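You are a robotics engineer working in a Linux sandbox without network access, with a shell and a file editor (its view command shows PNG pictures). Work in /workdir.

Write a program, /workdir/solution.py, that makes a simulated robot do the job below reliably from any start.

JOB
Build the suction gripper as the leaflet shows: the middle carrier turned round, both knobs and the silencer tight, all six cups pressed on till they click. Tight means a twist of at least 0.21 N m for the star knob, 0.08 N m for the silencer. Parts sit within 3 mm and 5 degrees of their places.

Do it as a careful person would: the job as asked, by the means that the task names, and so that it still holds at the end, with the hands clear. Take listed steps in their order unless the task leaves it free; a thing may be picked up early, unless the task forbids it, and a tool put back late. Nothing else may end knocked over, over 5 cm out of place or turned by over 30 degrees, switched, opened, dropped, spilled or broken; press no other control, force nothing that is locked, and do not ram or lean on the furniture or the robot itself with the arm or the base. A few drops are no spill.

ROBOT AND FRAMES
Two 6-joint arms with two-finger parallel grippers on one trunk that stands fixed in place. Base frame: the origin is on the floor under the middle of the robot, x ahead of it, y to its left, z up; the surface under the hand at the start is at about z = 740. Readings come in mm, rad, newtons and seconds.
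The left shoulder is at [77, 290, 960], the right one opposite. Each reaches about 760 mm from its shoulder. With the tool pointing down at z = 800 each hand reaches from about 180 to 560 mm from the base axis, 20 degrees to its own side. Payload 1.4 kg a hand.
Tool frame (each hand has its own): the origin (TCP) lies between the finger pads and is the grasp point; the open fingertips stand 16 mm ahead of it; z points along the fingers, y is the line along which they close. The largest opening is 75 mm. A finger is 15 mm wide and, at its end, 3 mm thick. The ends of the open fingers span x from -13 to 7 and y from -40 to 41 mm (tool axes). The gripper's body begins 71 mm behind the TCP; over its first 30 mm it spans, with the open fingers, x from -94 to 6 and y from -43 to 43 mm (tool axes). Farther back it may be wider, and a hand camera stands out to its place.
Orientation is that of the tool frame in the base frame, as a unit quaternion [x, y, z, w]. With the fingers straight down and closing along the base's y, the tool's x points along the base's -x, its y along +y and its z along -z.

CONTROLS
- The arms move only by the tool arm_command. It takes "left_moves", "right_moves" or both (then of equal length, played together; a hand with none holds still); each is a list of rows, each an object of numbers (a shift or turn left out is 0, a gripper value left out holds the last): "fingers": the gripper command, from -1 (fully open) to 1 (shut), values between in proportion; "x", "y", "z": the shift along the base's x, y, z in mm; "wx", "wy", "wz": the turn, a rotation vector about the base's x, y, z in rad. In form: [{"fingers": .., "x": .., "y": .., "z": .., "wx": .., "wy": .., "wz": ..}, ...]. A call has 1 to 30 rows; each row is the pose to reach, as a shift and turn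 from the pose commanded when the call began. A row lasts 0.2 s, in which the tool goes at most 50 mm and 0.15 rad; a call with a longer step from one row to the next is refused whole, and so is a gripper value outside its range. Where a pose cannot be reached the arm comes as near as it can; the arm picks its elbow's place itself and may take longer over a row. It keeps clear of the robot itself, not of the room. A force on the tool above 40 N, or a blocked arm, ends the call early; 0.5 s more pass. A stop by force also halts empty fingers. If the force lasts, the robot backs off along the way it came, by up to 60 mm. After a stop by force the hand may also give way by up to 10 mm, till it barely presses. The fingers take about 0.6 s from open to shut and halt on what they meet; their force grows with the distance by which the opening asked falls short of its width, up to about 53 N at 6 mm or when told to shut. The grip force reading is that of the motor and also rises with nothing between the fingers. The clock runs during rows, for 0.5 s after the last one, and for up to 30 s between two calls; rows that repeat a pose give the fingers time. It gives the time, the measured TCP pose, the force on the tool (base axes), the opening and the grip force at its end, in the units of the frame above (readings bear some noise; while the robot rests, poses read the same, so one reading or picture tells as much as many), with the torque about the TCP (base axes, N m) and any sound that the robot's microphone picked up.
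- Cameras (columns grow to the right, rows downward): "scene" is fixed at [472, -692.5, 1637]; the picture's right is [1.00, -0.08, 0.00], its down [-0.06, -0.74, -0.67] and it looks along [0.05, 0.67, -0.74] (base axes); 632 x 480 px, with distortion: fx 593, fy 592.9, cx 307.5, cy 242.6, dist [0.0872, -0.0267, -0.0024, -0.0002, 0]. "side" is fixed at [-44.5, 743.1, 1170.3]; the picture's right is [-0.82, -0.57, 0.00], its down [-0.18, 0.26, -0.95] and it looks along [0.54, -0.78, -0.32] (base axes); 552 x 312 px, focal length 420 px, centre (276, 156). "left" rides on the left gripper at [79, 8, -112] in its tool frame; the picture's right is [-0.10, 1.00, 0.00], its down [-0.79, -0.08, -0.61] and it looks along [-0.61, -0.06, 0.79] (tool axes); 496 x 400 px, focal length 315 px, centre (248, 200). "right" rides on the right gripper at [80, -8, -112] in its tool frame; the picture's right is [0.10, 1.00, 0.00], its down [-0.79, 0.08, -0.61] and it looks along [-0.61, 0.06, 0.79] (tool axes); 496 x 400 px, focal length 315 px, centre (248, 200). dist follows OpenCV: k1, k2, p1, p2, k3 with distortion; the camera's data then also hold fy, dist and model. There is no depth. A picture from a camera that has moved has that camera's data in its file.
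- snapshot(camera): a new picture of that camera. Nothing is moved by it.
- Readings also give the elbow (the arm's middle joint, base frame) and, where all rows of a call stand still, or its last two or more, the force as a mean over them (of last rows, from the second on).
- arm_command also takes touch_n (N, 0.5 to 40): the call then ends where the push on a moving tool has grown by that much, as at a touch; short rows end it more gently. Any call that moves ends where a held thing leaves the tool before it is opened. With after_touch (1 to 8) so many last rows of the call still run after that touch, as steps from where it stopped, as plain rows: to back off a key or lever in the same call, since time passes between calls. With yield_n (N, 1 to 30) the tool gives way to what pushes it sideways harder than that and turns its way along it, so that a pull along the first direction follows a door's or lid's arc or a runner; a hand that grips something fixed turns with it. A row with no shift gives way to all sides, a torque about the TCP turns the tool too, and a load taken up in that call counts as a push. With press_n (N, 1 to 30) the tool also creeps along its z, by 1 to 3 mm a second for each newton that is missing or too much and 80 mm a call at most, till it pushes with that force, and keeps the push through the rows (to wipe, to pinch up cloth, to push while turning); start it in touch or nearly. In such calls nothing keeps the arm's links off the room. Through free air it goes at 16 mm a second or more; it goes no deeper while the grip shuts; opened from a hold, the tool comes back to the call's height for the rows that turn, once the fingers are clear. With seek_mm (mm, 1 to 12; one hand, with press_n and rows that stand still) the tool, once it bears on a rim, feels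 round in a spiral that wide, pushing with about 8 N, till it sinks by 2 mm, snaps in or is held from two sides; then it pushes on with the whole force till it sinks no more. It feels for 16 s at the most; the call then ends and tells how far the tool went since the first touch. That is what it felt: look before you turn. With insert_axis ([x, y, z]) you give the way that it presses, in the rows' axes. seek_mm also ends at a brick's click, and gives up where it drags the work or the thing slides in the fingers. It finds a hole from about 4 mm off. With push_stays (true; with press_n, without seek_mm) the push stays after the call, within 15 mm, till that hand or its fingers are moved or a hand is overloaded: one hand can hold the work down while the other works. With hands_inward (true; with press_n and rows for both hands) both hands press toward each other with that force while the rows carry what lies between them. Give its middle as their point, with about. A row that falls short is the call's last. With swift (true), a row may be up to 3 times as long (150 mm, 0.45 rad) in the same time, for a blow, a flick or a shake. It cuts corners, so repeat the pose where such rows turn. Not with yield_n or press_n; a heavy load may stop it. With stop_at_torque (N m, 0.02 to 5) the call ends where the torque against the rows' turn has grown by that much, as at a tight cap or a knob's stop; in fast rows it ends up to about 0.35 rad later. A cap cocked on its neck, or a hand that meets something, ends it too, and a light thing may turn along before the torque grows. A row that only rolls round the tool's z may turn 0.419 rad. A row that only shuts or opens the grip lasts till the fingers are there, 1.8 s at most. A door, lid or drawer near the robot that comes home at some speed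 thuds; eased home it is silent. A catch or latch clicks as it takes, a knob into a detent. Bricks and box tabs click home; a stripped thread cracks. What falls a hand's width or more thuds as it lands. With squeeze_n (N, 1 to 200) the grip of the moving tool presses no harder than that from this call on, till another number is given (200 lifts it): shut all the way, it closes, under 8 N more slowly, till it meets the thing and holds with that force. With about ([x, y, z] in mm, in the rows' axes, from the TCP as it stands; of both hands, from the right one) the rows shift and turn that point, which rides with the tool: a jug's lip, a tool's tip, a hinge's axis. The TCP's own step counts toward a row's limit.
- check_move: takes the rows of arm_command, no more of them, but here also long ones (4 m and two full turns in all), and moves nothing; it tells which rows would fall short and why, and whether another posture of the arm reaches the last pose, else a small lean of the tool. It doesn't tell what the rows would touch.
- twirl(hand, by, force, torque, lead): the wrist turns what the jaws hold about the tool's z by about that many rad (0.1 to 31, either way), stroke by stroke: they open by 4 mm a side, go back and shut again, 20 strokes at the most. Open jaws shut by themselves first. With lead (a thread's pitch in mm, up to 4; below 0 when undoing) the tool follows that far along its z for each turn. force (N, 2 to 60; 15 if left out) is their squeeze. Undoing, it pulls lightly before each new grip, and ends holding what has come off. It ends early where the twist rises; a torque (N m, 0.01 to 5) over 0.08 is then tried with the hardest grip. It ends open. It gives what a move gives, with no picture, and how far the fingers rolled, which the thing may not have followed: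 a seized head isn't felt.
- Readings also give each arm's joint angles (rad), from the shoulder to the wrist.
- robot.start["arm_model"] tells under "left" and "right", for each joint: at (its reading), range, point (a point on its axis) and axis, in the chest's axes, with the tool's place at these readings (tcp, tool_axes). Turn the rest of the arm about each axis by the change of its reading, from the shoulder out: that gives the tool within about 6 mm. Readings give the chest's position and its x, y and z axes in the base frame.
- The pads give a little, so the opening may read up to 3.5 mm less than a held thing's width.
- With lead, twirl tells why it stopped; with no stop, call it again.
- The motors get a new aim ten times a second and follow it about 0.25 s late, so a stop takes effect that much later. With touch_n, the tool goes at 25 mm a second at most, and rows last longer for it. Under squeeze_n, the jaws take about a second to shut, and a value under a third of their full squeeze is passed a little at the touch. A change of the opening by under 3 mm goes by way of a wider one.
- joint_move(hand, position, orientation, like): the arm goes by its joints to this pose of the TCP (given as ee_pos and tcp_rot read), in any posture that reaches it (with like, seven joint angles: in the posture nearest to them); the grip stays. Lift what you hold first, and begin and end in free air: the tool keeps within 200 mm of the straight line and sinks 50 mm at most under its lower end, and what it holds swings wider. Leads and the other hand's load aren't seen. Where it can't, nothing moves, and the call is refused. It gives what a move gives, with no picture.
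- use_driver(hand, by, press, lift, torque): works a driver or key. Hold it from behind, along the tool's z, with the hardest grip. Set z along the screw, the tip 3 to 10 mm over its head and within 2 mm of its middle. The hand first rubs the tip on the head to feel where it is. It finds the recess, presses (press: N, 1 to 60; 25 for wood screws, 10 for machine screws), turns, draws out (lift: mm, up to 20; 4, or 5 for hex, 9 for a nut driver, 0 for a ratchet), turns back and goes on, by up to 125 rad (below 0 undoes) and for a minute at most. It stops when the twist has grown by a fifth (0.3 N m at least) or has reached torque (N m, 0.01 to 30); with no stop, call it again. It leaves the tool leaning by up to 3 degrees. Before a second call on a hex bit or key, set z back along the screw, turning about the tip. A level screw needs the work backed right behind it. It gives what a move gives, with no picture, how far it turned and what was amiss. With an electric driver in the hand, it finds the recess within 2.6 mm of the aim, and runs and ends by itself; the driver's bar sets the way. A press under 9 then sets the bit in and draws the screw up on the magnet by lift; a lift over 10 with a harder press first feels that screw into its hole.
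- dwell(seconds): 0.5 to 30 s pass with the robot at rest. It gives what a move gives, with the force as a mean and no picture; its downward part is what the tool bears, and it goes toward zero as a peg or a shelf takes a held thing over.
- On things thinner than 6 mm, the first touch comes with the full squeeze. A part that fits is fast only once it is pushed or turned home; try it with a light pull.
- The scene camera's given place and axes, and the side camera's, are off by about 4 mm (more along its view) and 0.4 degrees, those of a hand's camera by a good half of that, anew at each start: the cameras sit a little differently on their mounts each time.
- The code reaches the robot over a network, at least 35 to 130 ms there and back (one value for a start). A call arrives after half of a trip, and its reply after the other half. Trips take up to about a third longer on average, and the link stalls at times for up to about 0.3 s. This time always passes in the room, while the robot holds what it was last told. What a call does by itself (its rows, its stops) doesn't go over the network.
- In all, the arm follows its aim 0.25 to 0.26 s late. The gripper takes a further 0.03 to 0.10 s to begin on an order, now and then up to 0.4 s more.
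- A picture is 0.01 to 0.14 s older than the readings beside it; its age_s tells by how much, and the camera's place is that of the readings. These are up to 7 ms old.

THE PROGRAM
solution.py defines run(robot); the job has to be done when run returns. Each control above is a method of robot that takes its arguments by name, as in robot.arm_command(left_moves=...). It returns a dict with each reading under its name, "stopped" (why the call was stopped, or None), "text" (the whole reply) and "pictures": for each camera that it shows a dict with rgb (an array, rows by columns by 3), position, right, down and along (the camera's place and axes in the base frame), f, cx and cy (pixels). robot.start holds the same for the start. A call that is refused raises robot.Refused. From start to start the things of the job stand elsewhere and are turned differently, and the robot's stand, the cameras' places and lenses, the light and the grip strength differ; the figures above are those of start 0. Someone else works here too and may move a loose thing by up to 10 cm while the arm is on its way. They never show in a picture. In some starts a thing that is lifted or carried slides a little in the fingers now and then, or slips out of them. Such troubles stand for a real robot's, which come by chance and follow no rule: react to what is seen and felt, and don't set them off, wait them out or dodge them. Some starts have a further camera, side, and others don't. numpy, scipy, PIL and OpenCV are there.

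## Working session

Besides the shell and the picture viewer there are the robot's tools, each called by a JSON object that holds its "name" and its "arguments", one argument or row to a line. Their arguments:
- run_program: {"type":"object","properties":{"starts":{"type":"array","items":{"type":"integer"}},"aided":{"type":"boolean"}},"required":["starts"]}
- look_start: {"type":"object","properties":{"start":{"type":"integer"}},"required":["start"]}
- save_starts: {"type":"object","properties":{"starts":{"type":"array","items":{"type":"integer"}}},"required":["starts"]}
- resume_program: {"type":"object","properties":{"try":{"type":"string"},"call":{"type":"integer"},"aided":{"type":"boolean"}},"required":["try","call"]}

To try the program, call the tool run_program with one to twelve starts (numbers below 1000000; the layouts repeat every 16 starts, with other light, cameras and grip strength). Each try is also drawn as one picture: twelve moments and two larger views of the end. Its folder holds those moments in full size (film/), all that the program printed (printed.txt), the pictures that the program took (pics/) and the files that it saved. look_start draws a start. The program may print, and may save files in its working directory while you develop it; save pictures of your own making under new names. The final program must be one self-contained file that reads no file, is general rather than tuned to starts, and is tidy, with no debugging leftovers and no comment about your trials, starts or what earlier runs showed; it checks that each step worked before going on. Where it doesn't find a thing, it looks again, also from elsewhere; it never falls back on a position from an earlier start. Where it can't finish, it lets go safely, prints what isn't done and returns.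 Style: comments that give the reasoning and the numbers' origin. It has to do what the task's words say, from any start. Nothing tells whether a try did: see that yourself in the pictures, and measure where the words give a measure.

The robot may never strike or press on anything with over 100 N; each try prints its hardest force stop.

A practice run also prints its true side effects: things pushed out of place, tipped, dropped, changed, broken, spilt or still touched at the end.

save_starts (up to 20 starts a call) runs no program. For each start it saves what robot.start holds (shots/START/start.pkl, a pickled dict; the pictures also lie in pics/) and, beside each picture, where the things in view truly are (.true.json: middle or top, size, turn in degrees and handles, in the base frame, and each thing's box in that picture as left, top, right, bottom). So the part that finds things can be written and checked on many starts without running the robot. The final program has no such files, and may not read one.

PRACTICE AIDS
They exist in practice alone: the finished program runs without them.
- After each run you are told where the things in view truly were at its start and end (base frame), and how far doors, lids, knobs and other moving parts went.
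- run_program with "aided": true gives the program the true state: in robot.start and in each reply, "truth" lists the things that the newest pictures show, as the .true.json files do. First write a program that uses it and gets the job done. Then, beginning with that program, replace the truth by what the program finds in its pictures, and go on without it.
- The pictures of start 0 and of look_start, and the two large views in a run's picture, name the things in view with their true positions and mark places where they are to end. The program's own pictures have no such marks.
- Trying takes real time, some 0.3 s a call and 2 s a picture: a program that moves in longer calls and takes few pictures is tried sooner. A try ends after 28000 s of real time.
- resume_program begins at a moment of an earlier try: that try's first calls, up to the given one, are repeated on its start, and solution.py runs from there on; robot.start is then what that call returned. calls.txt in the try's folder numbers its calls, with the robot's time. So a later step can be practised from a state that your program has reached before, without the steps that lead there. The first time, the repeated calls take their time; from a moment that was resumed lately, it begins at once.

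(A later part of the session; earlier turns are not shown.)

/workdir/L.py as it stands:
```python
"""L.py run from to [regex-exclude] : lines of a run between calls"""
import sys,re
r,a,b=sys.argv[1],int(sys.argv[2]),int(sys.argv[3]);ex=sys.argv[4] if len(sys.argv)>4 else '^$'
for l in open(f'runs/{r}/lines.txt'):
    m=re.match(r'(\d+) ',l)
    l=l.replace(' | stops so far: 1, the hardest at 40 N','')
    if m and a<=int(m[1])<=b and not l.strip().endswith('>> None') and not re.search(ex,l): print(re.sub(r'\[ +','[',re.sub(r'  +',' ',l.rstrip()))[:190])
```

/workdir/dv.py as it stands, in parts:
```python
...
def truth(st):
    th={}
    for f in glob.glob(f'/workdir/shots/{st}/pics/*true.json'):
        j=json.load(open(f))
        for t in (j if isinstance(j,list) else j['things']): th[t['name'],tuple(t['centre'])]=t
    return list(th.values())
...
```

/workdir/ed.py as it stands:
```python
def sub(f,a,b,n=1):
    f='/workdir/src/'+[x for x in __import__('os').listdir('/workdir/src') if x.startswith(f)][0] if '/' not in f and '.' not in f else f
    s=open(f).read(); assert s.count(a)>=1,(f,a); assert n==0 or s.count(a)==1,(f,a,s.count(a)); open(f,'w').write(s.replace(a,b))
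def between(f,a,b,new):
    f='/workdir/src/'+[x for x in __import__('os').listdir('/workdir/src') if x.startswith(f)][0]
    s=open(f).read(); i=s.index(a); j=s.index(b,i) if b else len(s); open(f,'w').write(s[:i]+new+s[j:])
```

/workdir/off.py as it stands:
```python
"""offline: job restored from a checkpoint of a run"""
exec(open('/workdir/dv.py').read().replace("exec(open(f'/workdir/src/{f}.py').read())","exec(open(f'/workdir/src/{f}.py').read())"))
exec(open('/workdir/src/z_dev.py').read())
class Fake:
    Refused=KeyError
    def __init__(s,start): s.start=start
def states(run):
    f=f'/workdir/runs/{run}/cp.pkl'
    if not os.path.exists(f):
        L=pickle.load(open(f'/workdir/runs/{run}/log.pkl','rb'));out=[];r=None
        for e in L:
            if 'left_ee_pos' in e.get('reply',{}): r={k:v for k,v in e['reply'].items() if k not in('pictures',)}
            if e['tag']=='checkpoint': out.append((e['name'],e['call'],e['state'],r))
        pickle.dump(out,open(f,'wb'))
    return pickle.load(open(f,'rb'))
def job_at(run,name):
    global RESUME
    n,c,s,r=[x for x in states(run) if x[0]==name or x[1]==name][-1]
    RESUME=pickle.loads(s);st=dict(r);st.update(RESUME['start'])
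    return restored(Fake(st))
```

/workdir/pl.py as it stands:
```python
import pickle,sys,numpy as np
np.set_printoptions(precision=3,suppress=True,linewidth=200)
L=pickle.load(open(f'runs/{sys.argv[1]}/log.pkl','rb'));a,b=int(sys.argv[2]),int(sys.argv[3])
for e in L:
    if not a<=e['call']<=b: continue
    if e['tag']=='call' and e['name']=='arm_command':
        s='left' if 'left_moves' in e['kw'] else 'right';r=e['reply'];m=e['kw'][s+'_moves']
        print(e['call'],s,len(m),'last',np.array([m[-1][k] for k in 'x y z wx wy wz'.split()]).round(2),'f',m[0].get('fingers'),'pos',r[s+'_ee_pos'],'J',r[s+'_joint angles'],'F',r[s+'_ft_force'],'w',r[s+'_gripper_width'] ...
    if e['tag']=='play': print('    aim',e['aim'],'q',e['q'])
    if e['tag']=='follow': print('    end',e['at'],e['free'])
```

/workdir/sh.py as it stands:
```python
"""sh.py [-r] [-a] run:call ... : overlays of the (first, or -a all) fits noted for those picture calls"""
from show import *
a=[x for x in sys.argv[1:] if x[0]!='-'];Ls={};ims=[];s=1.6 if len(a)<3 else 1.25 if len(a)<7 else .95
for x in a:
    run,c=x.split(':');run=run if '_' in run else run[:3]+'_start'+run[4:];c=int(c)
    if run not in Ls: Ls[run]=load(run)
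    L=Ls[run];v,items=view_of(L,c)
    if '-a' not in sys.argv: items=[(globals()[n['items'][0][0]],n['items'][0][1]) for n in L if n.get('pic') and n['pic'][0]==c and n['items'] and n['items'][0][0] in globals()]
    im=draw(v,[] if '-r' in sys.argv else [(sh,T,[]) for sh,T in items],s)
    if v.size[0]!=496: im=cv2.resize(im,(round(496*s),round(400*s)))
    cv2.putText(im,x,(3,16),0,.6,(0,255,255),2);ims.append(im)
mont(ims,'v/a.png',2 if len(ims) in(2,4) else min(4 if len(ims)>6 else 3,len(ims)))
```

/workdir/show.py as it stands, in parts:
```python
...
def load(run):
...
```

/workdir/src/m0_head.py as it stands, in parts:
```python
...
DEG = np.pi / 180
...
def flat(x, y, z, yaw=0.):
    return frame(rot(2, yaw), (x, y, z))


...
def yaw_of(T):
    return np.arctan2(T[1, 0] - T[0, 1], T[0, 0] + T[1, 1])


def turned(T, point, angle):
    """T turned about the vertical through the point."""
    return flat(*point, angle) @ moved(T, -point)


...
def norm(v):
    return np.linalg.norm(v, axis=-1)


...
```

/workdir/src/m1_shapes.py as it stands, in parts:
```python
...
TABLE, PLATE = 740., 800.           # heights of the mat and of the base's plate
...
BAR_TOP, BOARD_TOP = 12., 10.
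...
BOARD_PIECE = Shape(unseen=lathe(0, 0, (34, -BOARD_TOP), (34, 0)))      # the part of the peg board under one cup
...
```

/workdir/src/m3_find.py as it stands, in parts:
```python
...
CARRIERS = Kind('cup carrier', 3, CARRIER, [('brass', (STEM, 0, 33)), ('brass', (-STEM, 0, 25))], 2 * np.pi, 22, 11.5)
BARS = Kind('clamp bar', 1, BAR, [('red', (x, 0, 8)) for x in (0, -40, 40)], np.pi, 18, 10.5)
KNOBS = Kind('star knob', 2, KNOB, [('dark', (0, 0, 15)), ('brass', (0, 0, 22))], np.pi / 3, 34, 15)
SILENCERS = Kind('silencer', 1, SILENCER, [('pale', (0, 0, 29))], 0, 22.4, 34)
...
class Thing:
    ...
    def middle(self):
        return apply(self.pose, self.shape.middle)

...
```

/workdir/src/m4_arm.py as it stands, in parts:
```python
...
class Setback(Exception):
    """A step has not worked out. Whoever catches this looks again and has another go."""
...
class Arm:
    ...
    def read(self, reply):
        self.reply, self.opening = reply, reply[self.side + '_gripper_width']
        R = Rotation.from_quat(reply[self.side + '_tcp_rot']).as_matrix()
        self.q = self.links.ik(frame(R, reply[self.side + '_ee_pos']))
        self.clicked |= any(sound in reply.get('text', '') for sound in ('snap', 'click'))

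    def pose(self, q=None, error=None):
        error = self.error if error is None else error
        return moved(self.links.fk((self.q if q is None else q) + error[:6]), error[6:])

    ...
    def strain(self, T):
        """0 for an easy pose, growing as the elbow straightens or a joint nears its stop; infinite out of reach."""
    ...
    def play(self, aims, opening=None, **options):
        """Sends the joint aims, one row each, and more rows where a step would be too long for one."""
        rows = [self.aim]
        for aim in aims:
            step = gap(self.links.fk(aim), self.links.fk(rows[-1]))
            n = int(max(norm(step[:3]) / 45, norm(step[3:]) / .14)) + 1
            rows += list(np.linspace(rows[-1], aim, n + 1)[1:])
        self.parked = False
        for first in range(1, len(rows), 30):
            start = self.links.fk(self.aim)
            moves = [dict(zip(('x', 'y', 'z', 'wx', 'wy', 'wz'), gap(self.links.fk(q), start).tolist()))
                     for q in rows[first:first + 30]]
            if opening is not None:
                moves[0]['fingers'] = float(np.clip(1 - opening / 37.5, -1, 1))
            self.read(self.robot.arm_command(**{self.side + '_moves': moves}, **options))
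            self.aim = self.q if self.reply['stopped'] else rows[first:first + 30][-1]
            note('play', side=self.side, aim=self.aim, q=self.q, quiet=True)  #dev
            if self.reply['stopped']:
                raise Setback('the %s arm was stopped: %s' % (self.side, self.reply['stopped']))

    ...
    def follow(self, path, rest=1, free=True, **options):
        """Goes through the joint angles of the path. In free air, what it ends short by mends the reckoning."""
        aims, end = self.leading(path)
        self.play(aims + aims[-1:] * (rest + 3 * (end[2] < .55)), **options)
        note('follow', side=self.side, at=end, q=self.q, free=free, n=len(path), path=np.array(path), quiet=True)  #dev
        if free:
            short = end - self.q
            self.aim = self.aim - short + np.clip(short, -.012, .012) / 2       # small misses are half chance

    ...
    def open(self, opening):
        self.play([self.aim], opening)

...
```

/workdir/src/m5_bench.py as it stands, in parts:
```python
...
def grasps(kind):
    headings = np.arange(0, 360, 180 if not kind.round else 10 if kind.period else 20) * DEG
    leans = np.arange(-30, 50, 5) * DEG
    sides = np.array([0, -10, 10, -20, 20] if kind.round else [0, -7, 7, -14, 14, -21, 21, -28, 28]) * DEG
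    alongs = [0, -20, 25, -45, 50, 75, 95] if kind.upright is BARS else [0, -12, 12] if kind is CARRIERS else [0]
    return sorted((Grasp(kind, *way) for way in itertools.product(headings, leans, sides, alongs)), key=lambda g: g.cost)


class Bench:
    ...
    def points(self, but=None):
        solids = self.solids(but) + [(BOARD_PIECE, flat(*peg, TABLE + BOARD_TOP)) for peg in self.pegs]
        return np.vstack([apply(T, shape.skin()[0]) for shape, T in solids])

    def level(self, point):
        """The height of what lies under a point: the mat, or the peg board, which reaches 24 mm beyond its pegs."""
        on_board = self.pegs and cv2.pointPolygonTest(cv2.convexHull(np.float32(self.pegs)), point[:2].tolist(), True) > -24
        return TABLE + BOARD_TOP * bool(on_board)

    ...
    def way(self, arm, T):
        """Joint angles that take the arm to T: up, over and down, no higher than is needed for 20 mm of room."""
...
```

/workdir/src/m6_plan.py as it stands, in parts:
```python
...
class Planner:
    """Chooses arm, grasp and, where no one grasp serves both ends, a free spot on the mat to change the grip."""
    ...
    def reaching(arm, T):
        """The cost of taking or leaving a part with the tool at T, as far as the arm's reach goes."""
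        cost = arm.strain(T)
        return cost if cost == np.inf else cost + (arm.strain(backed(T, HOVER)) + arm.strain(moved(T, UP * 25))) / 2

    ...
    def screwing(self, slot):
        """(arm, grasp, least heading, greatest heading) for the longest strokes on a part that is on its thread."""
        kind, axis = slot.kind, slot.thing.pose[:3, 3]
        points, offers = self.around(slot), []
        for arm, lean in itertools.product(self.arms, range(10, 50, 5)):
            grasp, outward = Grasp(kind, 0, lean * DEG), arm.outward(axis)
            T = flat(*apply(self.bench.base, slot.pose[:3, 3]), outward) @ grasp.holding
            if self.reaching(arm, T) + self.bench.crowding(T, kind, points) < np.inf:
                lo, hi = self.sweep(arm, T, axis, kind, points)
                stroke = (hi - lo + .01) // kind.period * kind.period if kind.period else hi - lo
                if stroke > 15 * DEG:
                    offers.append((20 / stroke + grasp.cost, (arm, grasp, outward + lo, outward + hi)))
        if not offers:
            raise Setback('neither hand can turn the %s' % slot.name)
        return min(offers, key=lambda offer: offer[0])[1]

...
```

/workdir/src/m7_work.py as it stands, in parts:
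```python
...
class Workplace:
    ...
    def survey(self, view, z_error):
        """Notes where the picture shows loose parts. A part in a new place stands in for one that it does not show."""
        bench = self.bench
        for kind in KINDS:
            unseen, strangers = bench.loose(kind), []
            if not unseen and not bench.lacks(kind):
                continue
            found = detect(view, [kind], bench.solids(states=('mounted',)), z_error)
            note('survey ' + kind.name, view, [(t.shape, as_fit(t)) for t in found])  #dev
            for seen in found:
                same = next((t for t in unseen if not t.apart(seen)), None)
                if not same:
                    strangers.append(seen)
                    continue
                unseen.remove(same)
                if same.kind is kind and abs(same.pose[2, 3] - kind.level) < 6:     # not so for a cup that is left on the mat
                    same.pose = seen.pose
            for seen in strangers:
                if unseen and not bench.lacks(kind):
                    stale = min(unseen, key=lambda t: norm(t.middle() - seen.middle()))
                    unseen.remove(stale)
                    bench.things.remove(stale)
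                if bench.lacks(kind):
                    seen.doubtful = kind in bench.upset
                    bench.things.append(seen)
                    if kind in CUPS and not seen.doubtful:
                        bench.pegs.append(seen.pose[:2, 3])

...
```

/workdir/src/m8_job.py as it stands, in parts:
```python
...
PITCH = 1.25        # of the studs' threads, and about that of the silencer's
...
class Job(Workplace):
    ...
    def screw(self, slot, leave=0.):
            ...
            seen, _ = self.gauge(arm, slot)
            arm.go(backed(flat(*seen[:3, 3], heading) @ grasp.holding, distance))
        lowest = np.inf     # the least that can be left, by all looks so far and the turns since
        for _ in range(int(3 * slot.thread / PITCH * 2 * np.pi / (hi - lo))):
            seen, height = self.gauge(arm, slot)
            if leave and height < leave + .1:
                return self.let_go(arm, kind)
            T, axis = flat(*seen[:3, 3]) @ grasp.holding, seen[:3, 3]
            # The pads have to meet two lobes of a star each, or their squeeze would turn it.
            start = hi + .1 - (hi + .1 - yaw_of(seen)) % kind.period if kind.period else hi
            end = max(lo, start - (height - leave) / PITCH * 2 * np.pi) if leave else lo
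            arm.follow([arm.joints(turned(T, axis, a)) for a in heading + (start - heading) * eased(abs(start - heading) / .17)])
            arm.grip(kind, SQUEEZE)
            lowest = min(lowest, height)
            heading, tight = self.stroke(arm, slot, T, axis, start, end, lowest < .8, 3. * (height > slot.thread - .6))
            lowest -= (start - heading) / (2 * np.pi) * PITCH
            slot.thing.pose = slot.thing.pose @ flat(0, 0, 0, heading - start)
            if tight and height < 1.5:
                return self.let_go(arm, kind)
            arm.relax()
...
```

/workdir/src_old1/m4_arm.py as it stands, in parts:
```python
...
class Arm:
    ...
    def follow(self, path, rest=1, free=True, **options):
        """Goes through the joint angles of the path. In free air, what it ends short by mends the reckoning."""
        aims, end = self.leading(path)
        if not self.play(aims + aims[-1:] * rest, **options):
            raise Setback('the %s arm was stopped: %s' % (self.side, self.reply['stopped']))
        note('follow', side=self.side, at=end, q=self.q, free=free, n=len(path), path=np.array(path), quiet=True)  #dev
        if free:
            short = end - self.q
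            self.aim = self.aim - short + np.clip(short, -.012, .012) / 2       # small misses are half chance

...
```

```bash
cd /workdir; cp -r src src_old6; cat > /tmp/e.py <<'E'
from ed import *
sub('m4',"""            n = int(max(norm(step[:3]) / 45, norm(step[3:]) / .14)) + 1
            rows += list(np.linspace(rows[-1], aim, n + 1)[1:])
""","""            bend = abs(aim[2] - rows[-1][2]) / max(aim[2], .4)      # a nearly straight arm lags far behind a quick elbow
            n = int(max(norm(step[:3]) / 45, norm(step[3:]) / .14, bend / .1)) + 1
            rows += list(np.linspace(rows[-1], aim, n + 1)[1:])
        rows += rows[-1:] * 3 * (rows[-1][2] < .55)
""")
sub('m4',"self.play(aims + aims[-1:] * (rest + 3 * (end[2] < .55)), **options)","self.play(aims + aims[-1:] * rest, **options)")
sub('m6',"itertools.product(self.arms, range(10, 50, 5)):","itertools.product(self.arms, (10, 15, 20, 25, 30, 35, 40, 42.5, 45)):")
sub('m8',"""            # The pads have to meet two lobes of a star each, or their squeeze would turn it.
            start = hi + .1 - (hi + .1 - yaw_of(seen)) % kind.period if kind.period else hi
            end = max(lo, start - (height - leave) / PITCH * 2 * np.pi) if leave else lo
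""","""            reach = [a for a in np.arange(lo, hi + .01, 5 * DEG) if arm.strain(turned(T, axis, a)) <= 2]
            if len(reach) < 3 or reach[-1] - reach[0] < kind.period:
                raise Setback('the %s is too far off to be turned' % slot.name)
            # The pads have to meet two lobes of a star each, or their squeeze would turn it.
            start = reach[-1] + .1 - (reach[-1] + .1 - yaw_of(seen)) % kind.period if kind.period else reach[-1]
            end = max(reach[0], start - (height - leave) / PITCH * 2 * np.pi) if leave else reach[0]
""")
E
PYTHONPATH=. python3 /tmp/e.py; python3 L.py 020_start209 930 1004 | cut -c1-170
```

```text
930 in hand (0.94 66 0.94) (0.94 67 0.94) slid=False gap=[-0.3 -0.2 0.4 0.1 -0. -0.1]
930 base (0.82 969 0.00) gap=[-0.4 1.4 0.8 -0.4 0.4 0.2]
930 off off=[0.1 -0. -0.2 0.3 -0.1 -0. ] height=-0.17
934 base (0.87 1011 0.00) gap=[0.2 0.5 1.3 -0.3 0.2 0.1]
934 gauge (0.99 88 0.99) gap=[-0. -0.1 0.1 0. -0.1 -0. ] height=-0.08
934 == fit the left small cup (2463 s, clock 2034)
934 plan direct=6.79 take=[7.4 4.6] final=0.06
934 plan side=right at=[405.6 -181.5] lean=40.00 tilt=0.00 along=0 spot=False
936 sight (0.95 63 0.84) gap=[-3.5 -3.9 -4.5 0.1 0. 6.2]
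936 plan direct=7.58 take=[7.6 5. ] final=0.06
936 plan side=left at=[445.9 -108.8] lean=30.00 tilt=0.00 along=0 spot=False
939 sight (0.97 59 0.86) gap=[4.4 1.3 3.9 -0.2 -0.1 -4.7]
939 plan direct=4.65 take=[5.7 1.7] final=0.06
939 plan side=right at=[450.3 -107.5] lean=40.00 tilt=0.00 along=0 spot=False
942 sight (0.94 61 0.84) gap=[-3.5 1.8 -3.9 0.2 0. 4.6]
944 sight (0.99 74 0.82) gap=[1.6 -0.8 -0.1 -0.1 -0. 1. ]
945 taking miss=[-0. 0.2 0.2 0.2 0.1 -0.1]
946 grip width=17.40 force=57.80
948 in hand (0.91 49 0.59) (0.92 48 0.55) slid=False gap=[-0.4 0.1 -0. 0.2 0. 0. ]
949 == above left small cup (2516 s, clock 2101)
950 in hand (0.94 51 0.77) (0.96 55 0.76) slid=False gap=[0. 0. 0.1 0. -0.2 -0. ]
950 base (0.86 351 0.00) gap=[-0.7 3.8 2.9 0.2 -0.1 0. ]
950 off off=[-0.8 -4.5 19.1 -0.5 0.3 -0. ] height=18.51
952 in hand (0.96 51 0.73) (0.98 54 0.74) slid=False gap=[-0. -0. 0. -0. -0. 0.]
952 base (0.87 375 0.00) gap=[-1.5 4.2 3.2 0.2 -0.1 -0. ]
952 off off=[0.9 -0.5 14.3 0.2 -0.3 -0. ] height=14.33
961 dipped miss=[1.5 1. -0.4 0.6 -0.3 -0.1]
962 lowered miss=[0.6 1.5 4.5 0.4 -0.3 0.1]
964 in hand (0.91 49 0.69) (0.89 48 0.67) slid=False gap=[0. -0. 0. -0.1 0. -0. ]
964 base (0.88 421 0.00) gap=[-1. 3.7 4.4 0.1 -0.1 -0.2]
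964 off off=[1.4 2.9 6.8 0.8 -0.9 -0. ] height=7.22
967 in hand (0.94 49 0.66) (0.94 49 0.66) slid=False gap=[0.2 0.1 -0. 0.1 0.1 0. ]
967 base (0.86 417 0.00) gap=[-0.2 3.1 4.3 0.2 -0.1 -0.1]
967 off off=[-1.7 0.6 9.6 0.1 0.2 0. ] height=9.41
976 dipped miss=[2.2 2.3 -1.3 0.1 -0.5 -0.3]
977 lowered miss=[1.8 1.3 3.4 0.4 -0.5 0. ]
979 in hand (0.91 48 0.69) (0.89 48 0.65) slid=False gap=[-0. -0. -0. 0.1 -0.1 -0. ]
979 base (0.84 419 0.00) gap=[-0.3 2.7 3.8 0.2 0.1 -0.2]
979 off off=[2.4 2.5 6.7 0.5 -1.1 -0. ] height=7.25
982 in hand (0.94 51 0.69) (0.96 52 0.68) slid=False gap=[-0.1 -0.1 0. -0.1 -0.1 -0. ]
982 base (0.85 392 0.00) gap=[-0.3 2.6 3.2 0.3 0.1 -0. ]
982 off off=[-0.5 1.7 11.3 0.4 -0.6 -0. ] height=11.42
987 dipped miss=[0.5 0.5 -1.9 -0.5 -0.6 -0.5]
988 >> None | heard: snap
988 lowered miss=[0.6 0.3 -2.1 0. 0. -0.1]
990 in hand (0.89 47 0.62) (0.87 47 0.61) slid=False gap=[0. 0.1 0. 0.1 0.2 -0. ]
990 base (0.84 462 0.00) gap=[0.6 1.9 3.1 0.2 -0. -0.3]
990 off off=[0.1 0.1 -0.1 0.2 -0. -0. ] height=-0.05
994 base (0.81 307 0.00) gap=[0.9 1.3 3. 0.3 -0. -0.5]
994 gauge (0.87 59 0.83) gap=[0. 0.1 0.1 0.1 0. 0. ] height=0.19
994 == fit the middle small cup (2574 s, clock 2164)
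994 plan direct=6.59 take=[8. 5.] final=0.00
994 plan side=right at=[424.3 -147.2] lean=20.00 tilt=0.00 along=0 spot=False
996 sight (0.98 57 0.92) gap=[2.5 -0.2 -2.1 -0.1 -0. -4.1]
996 plan direct=8.02 take=[inf 7.9] final=0.00
996 plan side=right at=[426.8 -147.4] lean=25.00 tilt=0.00 along=0 spot=False
998 sight (0.98 60 0.95) gap=[-0.8 1.9 -1.2 0.2 0.1 0.7]
998 plan direct=inf take=[inf inf] final=0.00
998 SETBACK why=no small suction cup is within reach
1003 survey small suction cup
1003 plan direct=inf take=[inf inf] final=0.00
1003 SETBACK why=no small suction cup is within reach
1004 survey small suction cup
1004 plan direct=inf take=[inf inf] final=0.00
1004 SETBACK why=no small suction cup is within reach
```

```bash
cd /workdir; python3 sh.py 020.209:996 020.209:998 020.209:1003 020.209:936; python3 - <<'E'
import pickle
L=pickle.load(open('/workdir/runs/020_start209/log.pkl','rb'))
for c in (0,998,1003):
  for e in L:
    if e['tag'] in('call','start') and e['call']==c and 'truth' in e['reply']: print(c,[(t['name'],t['centre'],t.get('yaw')) for t in e['reply']['truth'] if 'cup' in t['name'] and 'carrier' not in t['name'] or 'board' in t['name']])
E
```

```text
0 [('large suction cup', [497.0, -130.0, 762.0], -120.0), ('small suction cup', [455.0, -106.0, 759.0], -120.0), ('large suction cup', [475.0, -169.0, 762.0], -120.0), ('small suction cup', [433.0, -145.0, 759.0], -120.0), ('large suction cup', [452.0, -208.0, 762.0], -120.0), ('small suction cup', [411.0, -184.0, 759.0], -120.0), ('peg board', [454.0, -157.0, 748.0], -120.0)]
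998 [('large suction cup', [461.0, 80.0, 838.0], -168.0), ('small suction cup', [539.0, 80.0, 854.0], -75.0), ('large suction cup', [461.0, -21.0, 838.0], -133.0), ('small suction cup', [432.0, -146.0, 759.0], -120.0), ('large suction cup', [539.0, 30.0, 838.0], -88.0), ('small suction cup', [409.0, -185.0, 759.0], -120.0), ('peg board', [453.0, -158.0, 748.0], -120.0)]
1003 [('large suction cup', [461.0, 80.0, 838.0], -168.0), ('small suction cup', [539.0, 80.0, 854.0], -75.0), ('large suction cup', [461.0, -21.0, 838.0], -133.0), ('small suction cup', [432.0, -146.0, 759.0], -120.0), ('large suction cup', [539.0, 30.0, 838.0], -88.0), ('small suction cup', [409.0, -185.0, 759.0], -120.0), ('peg board', [453.0, -158.0, 748.0], -120.0)]
```

View /workdir/v/a.png

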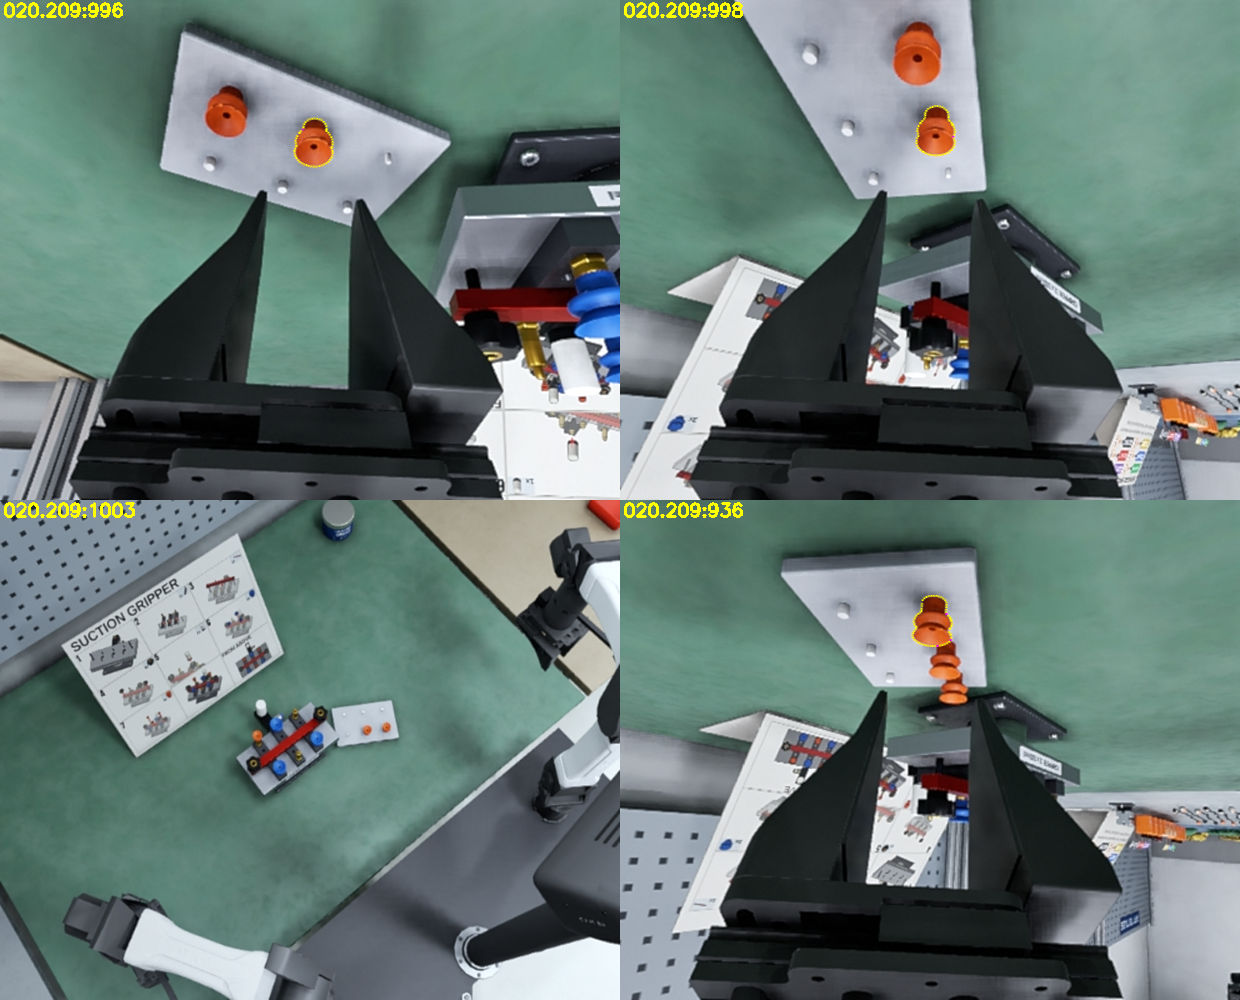

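```bash
cd /workdir; cat > /tmp/e.py <<'E'
from ed import *
sub('m5',"""        solids = self.solids(but) + [(BOARD_PIECE, flat(*peg, TABLE + BOARD_TOP)) for peg in self.pegs]
""","""        \"\"\"Points all over what is in the way. The board is not in the way of taking a thing that stands on it.\"\"\"
        pegs = [] if but and self.level(but.middle()) > TABLE else self.pegs
        solids = self.solids(but) + [(BOARD_PIECE, flat(*peg, TABLE + BOARD_TOP)) for peg in pegs]
""")
sub('m7',"abs(same.pose[2, 3] - kind.level) < 6:     # not so","bench.level(same.middle()) == kind.level:     # not so")
E
PYTHONPATH=. python3 /tmp/e.py; python3 L.py 020_start204 110 160 | cut -c1-170; python3 L.py 020_start207 285 330 | cut -c1-170
```

```text
116 dipped miss=[-0.3 0.8 -4.7 -0.2 -0. -0.2]
117 lowered miss=[-0.3 0.5 0.2 -0.4 -0.4 0. ]
119 in hand (0.67 282 0.60) (0.68 288 0.61) slid=False gap=[-1.8 0.2 0.5 0.2 0.5 0. ]
119 base (0.84 1361 0.00) gap=[0.5 -1.1 2.1 -0. -0.2 0. ]
119 off off=[-2.1 0.3 1.3 -0.3 -0.1 -0.1] height=1.25
123 base (0.82 1308 0.00) gap=[-0. -0.4 1.2 -0. -0.1 -0.1]
123 gauge (0.84 347 0.78) gap=[-1.6 0.2 0.6 0.1 0.6 0. ] height=0.62
123 == fit the clamp bar (447 s, clock 255)
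123 plan direct=4.74 take=[4. inf] final=0.74
123 plan side=left at=[616.4 298.8] lean=20.00 tilt=-14.00 along=0 spot=False
125 sight (0.95 380 0.77) gap=[1.2 1.5 2.4 -0.1 -0. -0.1]
127 sight (0.02 6 0.00) (0.01 5 0.00) gap=[-1.5 -0.2 -0. 0.1 0. 5.7]
127 SETBACK why=the clamp bar is not where it was
132 survey clamp bar (0.00 0 0.46)
132 survey large suction cup (0.00 0 0.60) (0.00 0 0.57) (0.00 0 0.53)
132 survey small suction cup (0.00 0 0.50) (0.00 0 0.50) (0.00 0 0.43)
132 survey star knob (0.00 0 0.61) (0.00 0 0.55)
132 survey silencer (0.00 0 0.45)
138 inspect (0.96 533 0.93) at=[691.8 234.2 747.2] all=up:0.89 F2:0.50
138 inspect (0.95 498 0.84) at=[691.7 237.4 747.3] all=up:0.89 F2:0.50
138 inspect (0.96 465 0.91) at=[692.2 235.7 746.8] all=up:0.89 F2:0.50
138 plan direct=17.99 take=[17.1 inf] final=0.74
138 plan side=left at=[692. 234.3] lean=20.00 tilt=28.00 along=0 spot=False
140 sight (0.97 380 0.75) gap=[-0.8 5.2 0.8 -0.2 1.2 -0.4]
142 sight (0.87 410 0.62) gap=[0.3 -3.3 0.3 0.2 0.2 -0.3]
145 taking miss=[2.3 1.1 5.7 0.2 -0.4 0.2]
146 grip width=0.00 force=42.80
146 SETBACK why=the fingers have missed the clamp bar
151 survey clamp bar (0.00 0 0.43)
151 survey large suction cup (0.00 0 0.60) (0.00 0 0.57) (0.00 0 0.56)
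151 survey small suction cup (0.00 0 0.50) (0.00 0 0.50) (0.00 0 0.43)
151 survey star knob (0.00 0 0.61) (0.00 0 0.56)
151 survey silencer (0.00 0 0.47)
151 plan direct=inf take=[inf inf] final=0.74
151 SETBACK why=no clamp bar is within reach
152 survey clamp bar (0.00 0 0.44)
152 survey large suction cup (0.00 0 0.60) (0.00 0 0.57) (0.00 0 0.56)
152 survey small suction cup (0.00 0 0.50) (0.00 0 0.50) (0.00 0 0.43)
152 survey star knob (0.00 0 0.61) (0.00 0 0.55)
152 survey silencer (0.00 0 0.47)
152 plan direct=inf take=[inf inf] final=0.74
152 SETBACK why=no clamp bar is within reach
153 survey clamp bar (0.00 0 0.44)
153 survey large suction cup (0.00 0 0.60) (0.00 0 0.57) (0.00 0 0.56)
153 survey small suction cup (0.00 0 0.50) (0.00 0 0.50) (0.00 0 0.43)
153 survey star knob (0.00 0 0.61) (0.00 0 0.55)
153 survey silencer (0.00 0 0.47)
153 plan direct=inf take=[inf inf] final=0.74
153 SETBACK why=no clamp bar is within reach
154 survey clamp bar (0.00 0 0.44)
154 survey large suction cup (0.00 0 0.60) (0.00 0 0.57) (0.00 0 0.56)
154 survey small suction cup (0.00 0 0.50) (0.00 0 0.50) (0.00 0 0.43)
154 survey star knob (0.00 0 0.61) (0.00 0 0.55)
154 survey silencer (0.00 0 0.47)
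154 plan direct=inf take=[inf inf] final=0.74
154 SETBACK why=no clamp bar is within reach
287 twist t=683.60 p=[492.2 -55.7 853.5] head=-52.18 lag=[1.1 18.6 -7.8 6.7 -22.5 -5.7] F=[-1.4 -1. 1.6] M=[-0.11, 0.37, 0.03] w=28.90 true=[500.0, -60.0, 840.0] yaw -143
290 base (0.77 885 0.00) gap=[-0.4 -0.1 0.5 -0.3 0.1 0.4]
290 gauge (0.80 176 0.52) gap=[-0.3 0.1 -0.2 -0. 0. -1.9] height=0.55
293 == fit the left knob (1032 s, clock 692)
293 plan direct=10.20 take=[inf 2.] final=0.00
293 plan side=right at=[539.1 -99.2] lean=45.00 tilt=0.00 along=0 spot=[370. 0.]
296 sight (0.81 135 0.62) gap=[-1. -1.2 -1.9 0.4 0. -2.4]
298 sight (0.61 121 0.42) (0.58 129 0.40) gap=[-1.1 4.6 -0.6 -1. -0.4 -1.3]
300 taking miss=[-0.7 -0.3 -2.1 -0.4 -0.1 0. ]
301 grip width=28.40 force=56.80
303 in hand (0.63 86 0.37) (0.56 79 0.33) slid=True gap=[-0.4 2.8 -1.2 -3.3 -0.1 0.7]
306 in hand (0.67 100 0.22) (0.62 83 0.38) slid=True gap=[-3.5 -3.5 0.1 -10.5 11.1 2.8]
307 >> stopped in row 21 (right hand): the force on the tool passed its limit at 46 N (the readings are from after the stop); the commanded pose is now the measured one |
307 SETBACK why=the right arm was stopped: stopped in row 21 (right hand): the force on the tool passed its limit at 46 N (the readings are from after the stop); the comm
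308 >> None | stops so far: 1, the hardest at 46 N
308 SETBACK why=there is no room to put the star knob down
309 >> None | stops so far: 1, the hardest at 46 N
309 SETBACK why=there is no room to put the star knob down
310 >> None | stops so far: 1, the hardest at 46 N
310 SETBACK why=there is no room to put the star knob down
311 >> None | stops so far: 1, the hardest at 46 N
311 SETBACK why=there is no room to put the star knob down
312 >> None | stops so far: 1, the hardest at 46 N
312 SETBACK why=there is no room to put the star knob down
313 >> None | stops so far: 1, the hardest at 46 N
313 SETBACK why=there is no room to put the star knob down
314 >> None | stops so far: 1, the hardest at 46 N
314 SETBACK why=there is no room to put the star knob down
315 >> None | stops so far: 1, the hardest at 46 N
315 SETBACK why=there is no room to put the star knob down
316 >> None | stops so far: 1, the hardest at 46 N
316 SETBACK why=there is no room to put the star knob down
317 >> None | stops so far: 1, the hardest at 46 N
317 SETBACK why=there is no room to put the star knob down
318 >> None | stops so far: 1, the hardest at 46 N
318 SETBACK why=there is no room to put the star knob down
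```

```bash
cd /workdir; python3 sh.py 020.207:296 020.207:298 020.207:303 020.207:306 020.204:140 020.204:142; cat > tr.py <<'E'
import pickle,sys
L=pickle.load(open(f'/workdir/runs/{sys.argv[1]}/log.pkl','rb'));a,b=int(sys.argv[3]),int(sys.argv[4]);last=None
for e in L:
    if e['tag'] in('call','start') and a<=e['call']<=b and 'truth' in e['reply']:
        s=[(t['centre'],t.get('yaw'),t.get('tilt')) for t in e['reply']['truth'] if sys.argv[2] in t['name']]
        if s!=last: print(e['call'],s)
        last=s
E
python3 tr.py 020_start207 knob 290 310; python3 tr.py 020_start204 "clamp bar" 120 150; python3 pl.py 020_start207 299 307 | grep -v "^ "
```

```text
290 [([544.0, -101.0, 751.0], -70.0, 0), ([500.0, -60.0, 840.0], -144.0, 0)]
301 [([543.0, -102.0, 752.0], -59.0, 1), ([500.0, -60.0, 840.0], -144.0, 0)]
302 [([546.0, -101.0, 779.0], -59.0, 1), ([500.0, -60.0, 840.0], -144.0, 0)]
304 [([369.0, -8.0, 805.0], -107.0, 3), ([500.0, -60.0, 840.0], -144.0, 0)]
305 [([369.0, -8.0, 777.0], -107.0, 3), ([500.0, -60.0, 840.0], -144.0, 0)]
307 [([371.0, -11.0, 760.0], -108.0, 15), ([500.0, -60.0, 840.0], -144.0, 0)]
308 [([371.0, -10.0, 792.0], -108.0, 16), ([500.0, -60.0, 840.0], -144.0, 0)]
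309 [([373.0, -9.0, 823.0], -108.0, 16), ([500.0, -60.0, 840.0], -144.0, 0)]
310 [([373.0, -8.0, 855.0], -108.0, 16), ([500.0, -60.0, 840.0], -144.0, 0)]
120 [([619.0, 300.0, 746.0], -90.0, 0)]
126 [([692.0, 239.0, 746.0], -93.0, 0)]
143 [([693.0, 238.0, 746.0], -94.0, 0)]
146 [([712.0, 235.0, 746.0], -101.0, 0)]
148 [([714.0, 235.0, 746.0], -102.0, 0)]
299 right 5 last [ -1.37  20.54 -16.05  -0.    -0.01   0.  ] f None pos [540.7, -103.3, 755.6] J [0.223, 1.1, 0.0, 1.129, 0.738, 0.801, -1.297] F [-4.1, -1.3, 1.8] w 47.7
300 right 2 last [ 8.28  2.43 19.35  0.01 -0.04  0.  ] f None pos [541.8, -102.1, 756.7] J [0.229, 1.089, 0.0, 1.145, 0.719, 0.812, -1.293] F [5.9, -0.1, -2.2] w 47.7
301 right 1 last [0. 0. 0. 0. 0. 0.] f 1.0 pos [541.9, -102.0, 758.1] J [0.229, 1.08, 0.0, 1.159, 0.707, 0.813, -1.29] F [0.7, 0.1, 0.2] w 28.4
302 right 7 last [ 1.37  0.32 31.13  0.   -0.01  0.  ] f None pos [544.6, -101.2, 785.6] J [0.229, 1.031, 0.0, 1.14, 0.763, 0.813, -1.29] F [-0.3, 0.1, -2.1] w 28.4
304 right 30 last [-181.23   93.26    8.      0.05    0.01   -0.85] f None pos [365.8, -5.6, 812.5] J [0.768, 0.387, 0.0, 2.318, -0.391, 1.581, 0.016] F [-1.0, -1.6, 3.7] w 28.4
305 right 4 last [ -0.42  -0.4  -27.19   0.     0.     0.  ] f None pos [365.6, -5.7, 784.0] J [0.77, 0.489, 0.0, 2.334, -0.506, 1.583, 0.017] F [0.0, -0.6, 2.3] w 28.4
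307 right 24 last [  1.     0.88 -30.66   0.19  -0.2   -0.04] f None pos [365.8, -9.0, 765.6] J [0.775, 0.644, 0.0, 2.499, -1.038, 1.618, 0.037] F [0.2, 0.1, 1.9] w 28.4
```

View /workdir/v/a.png

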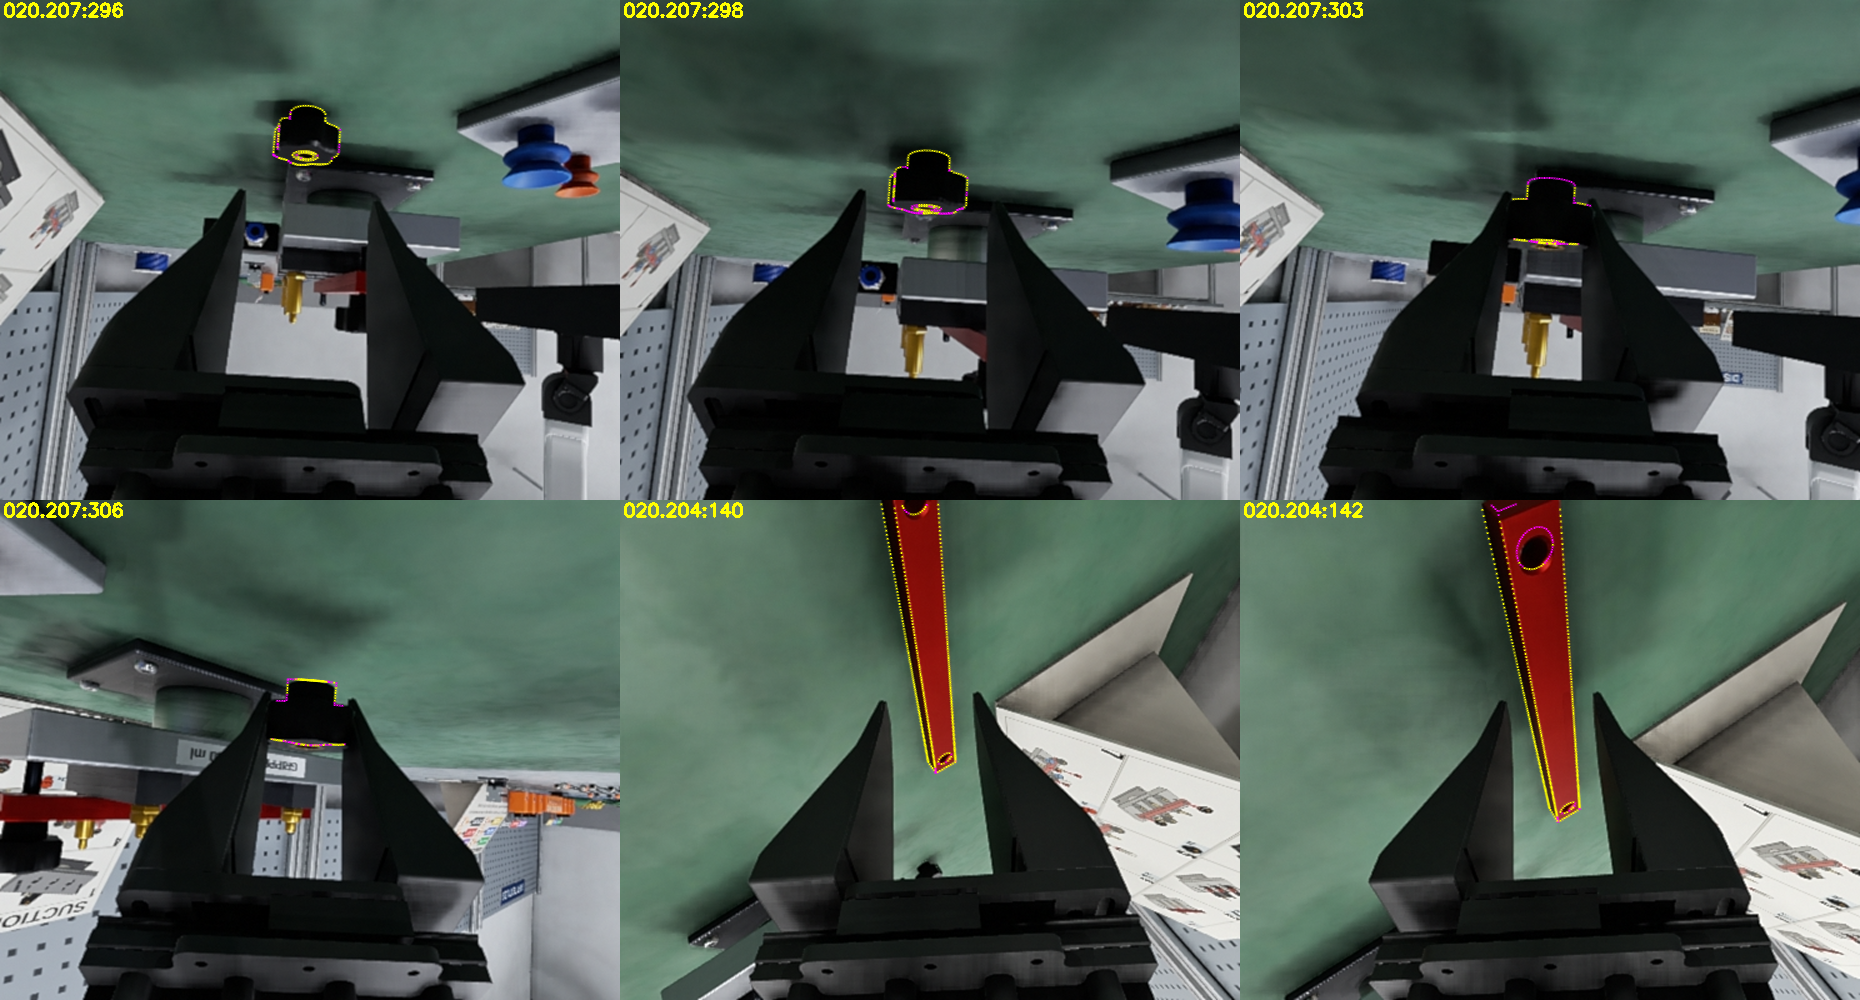

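```bash
cd /workdir; cat > mv.py <<'E'
import pickle,sys,glob,numpy as np,os
for d in sorted(glob.glob(f'runs/{sys.argv[1]}_start*')):
    if not os.path.exists(d+'/log.pkl'): continue
    L=pickle.load(open(d+'/log.pkl','rb'));prev={};out=[]
    for e in L:
        r=e.get('reply',{})
        if 'truth' not in r: continue
        if 'left_ee_pos' in r: hands=[np.array(r[s+'_ee_pos']) for s in('left','right')];w=[r[s+'_gripper_width'] for s in('left','right')]
        cur={}
        for t in r['truth']: cur.setdefault(t['name'],[]).append(np.array(t['centre']))
        for n,c in cur.items():
            if n in prev and len(prev[n])==len(c):
                for a,b in zip(prev[n],c):
                    if 15<np.linalg.norm(a-b)<130 and abs(a[2]-b[2])<2 and a[2]<775 and not any(np.linalg.norm(a-x)<3 for x in c): out.append((e['call'],n,a[:2].astype(int).tolist(),b[:2].astype(int).tolist()))
            if n not in prev or len(c)>=len(prev[n]): prev[n]=c
    print(d[5:],int(d.split('start')[1])%16,out[:3]);del L
E
timeout 550 python3 mv.py '0[12][0789]'
```

```text
010_start9 9 []
018_start102 6 [(244, 'silencer', [553, -311], [554, -250])]
018_start104 8 [(232, 'star knob', [501, -253], [558, -214]), (313, 'large suction cup', [370, -252], [432, -282])]
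018_start107 11 []
018_start11 11 []
018_start112 0 []
018_start21 5 [(241, 'silencer', [506, -304], [494, -323])]
019_start102 6 []
019_start107 11 []
019_start11 11 []
020_start200 8 []
020_start201 9 []
020_start202 10 []
020_start203 11 []
020_start204 12 [(126, 'clamp bar', [619, 300], [692, 239]), (146, 'clamp bar', [693, 238], [712, 235])]
020_start205 13 []
020_start206 14 []
020_start207 15 []
020_start208 0 [(84, 'cup carrier', [430, 251], [378, 229])]
020_start209 1 []
020_start210 2 []
020_start211 3 []
```

```bash
cd /workdir; cat > /tmp/t.py <<'E'
exec(open('off.py').read())
rng=np.random.default_rng(0)
jobs=[job_at(f'020_start{n}','fit the right carrier') for n in range(200,212)]
T={}
for s in range(100,116):
    try: T[s]=truth(s)
    except Exception as e: print(s,e)
names={'clamp bar':BARS,'cup carrier':CARRIERS,'star knob':KNOBS,'silencer':SILENCERS}
for n in names: print(n,[(int(t['centre'][0]),int(t['centre'][1]),int(t['yaw'])) for s in T for t in T[s] if t['name']==n and t['centre'][0]>560])
for n,kind in names.items():
    P=[t for s in T for t in T[s] if t['name']==n]
    for moved_ in (0,1):
        res=[]
        for k in range(250):
            t=P[rng.integers(len(P))];j=jobs[rng.integers(12)];a=rng.uniform(0,6.28);d=moved_*rng.uniform(50,100)
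            U=flat(t['centre'][0]+d*np.cos(a),t['centre'][1]+d*np.sin(a),TABLE,t['yaw']*DEG)
            need=99
            for lim in (0,7,14,21,28):
                if any(Planner.reaching(arm,U@g.closing)<3 for g in grasps(kind) if lim-7<abs(round(g.side/DEG))<=lim for arm in (j.arms if U[1,3]>0 else j.arms[::-1])[:1]): need=lim;break
            res.append(need)
        print(n,moved_,{v:res.count(v) for v in sorted(set(res))})
E
OMP_NUM_THREADS=1 timeout 570 python3 /tmp/t.py
```

```text
clamp bar [(573, 310, -67), (633, 197, -91), (586, 222, -88), (614, 232, -87), (580, 228, -88), (666, 213, -78), (643, 167, -76), (595, 237, -108), (619, 300, -90), (606, 174, -57), (603, 265, -90), (609, 301, -76), (568, 270, -98), (610, 219, -93)]
cup carrier []
star knob [(600, -73, -69), (673, -217, -80), (606, -86, -92), (610, -155, -77), (612, -65, -104), (689, -150, -91), (635, -153, -104), (658, -50, -88), (583, -87, -75), (586, -219, -57), (581, -74, -62), (561, -131, -65), (590, -207, -62), (632, -82, -104), (610, -39, -121), (630, -183, -58), (568, -137, -86), (639, -184, -75), (581, -236, -99), (568, -117, -106), (581, -54, -127), (654, -146, -41), (620, -96, -121), (696, -215, -51), (573, -243, -106)]
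silencer [(617, -196, -58), (615, -323, -60), (628, -299, -52), (611, -164, -125), (641, -270, -99), (640, -255, -75), (603, -276, -90), (646, -285, -72), (671, -294, -81), (613, -218, -93), (700, -292, -113)]
clamp bar 0 {0: 107, 7: 78, 14: 55, 21: 10}
clamp bar 1 {0: 131, 7: 33, 14: 28, 21: 30, 28: 24, 99: 4}
cup carrier 0 {0: 250}
cup carrier 1 {0: 250}
star knob 0 {0: 250}
star knob 1 {0: 221, 14: 7, 21: 11, 99: 11}
silencer 0 {0: 250}
silencer 1 {0: 236, 14: 2, 21: 5, 99: 7}
```

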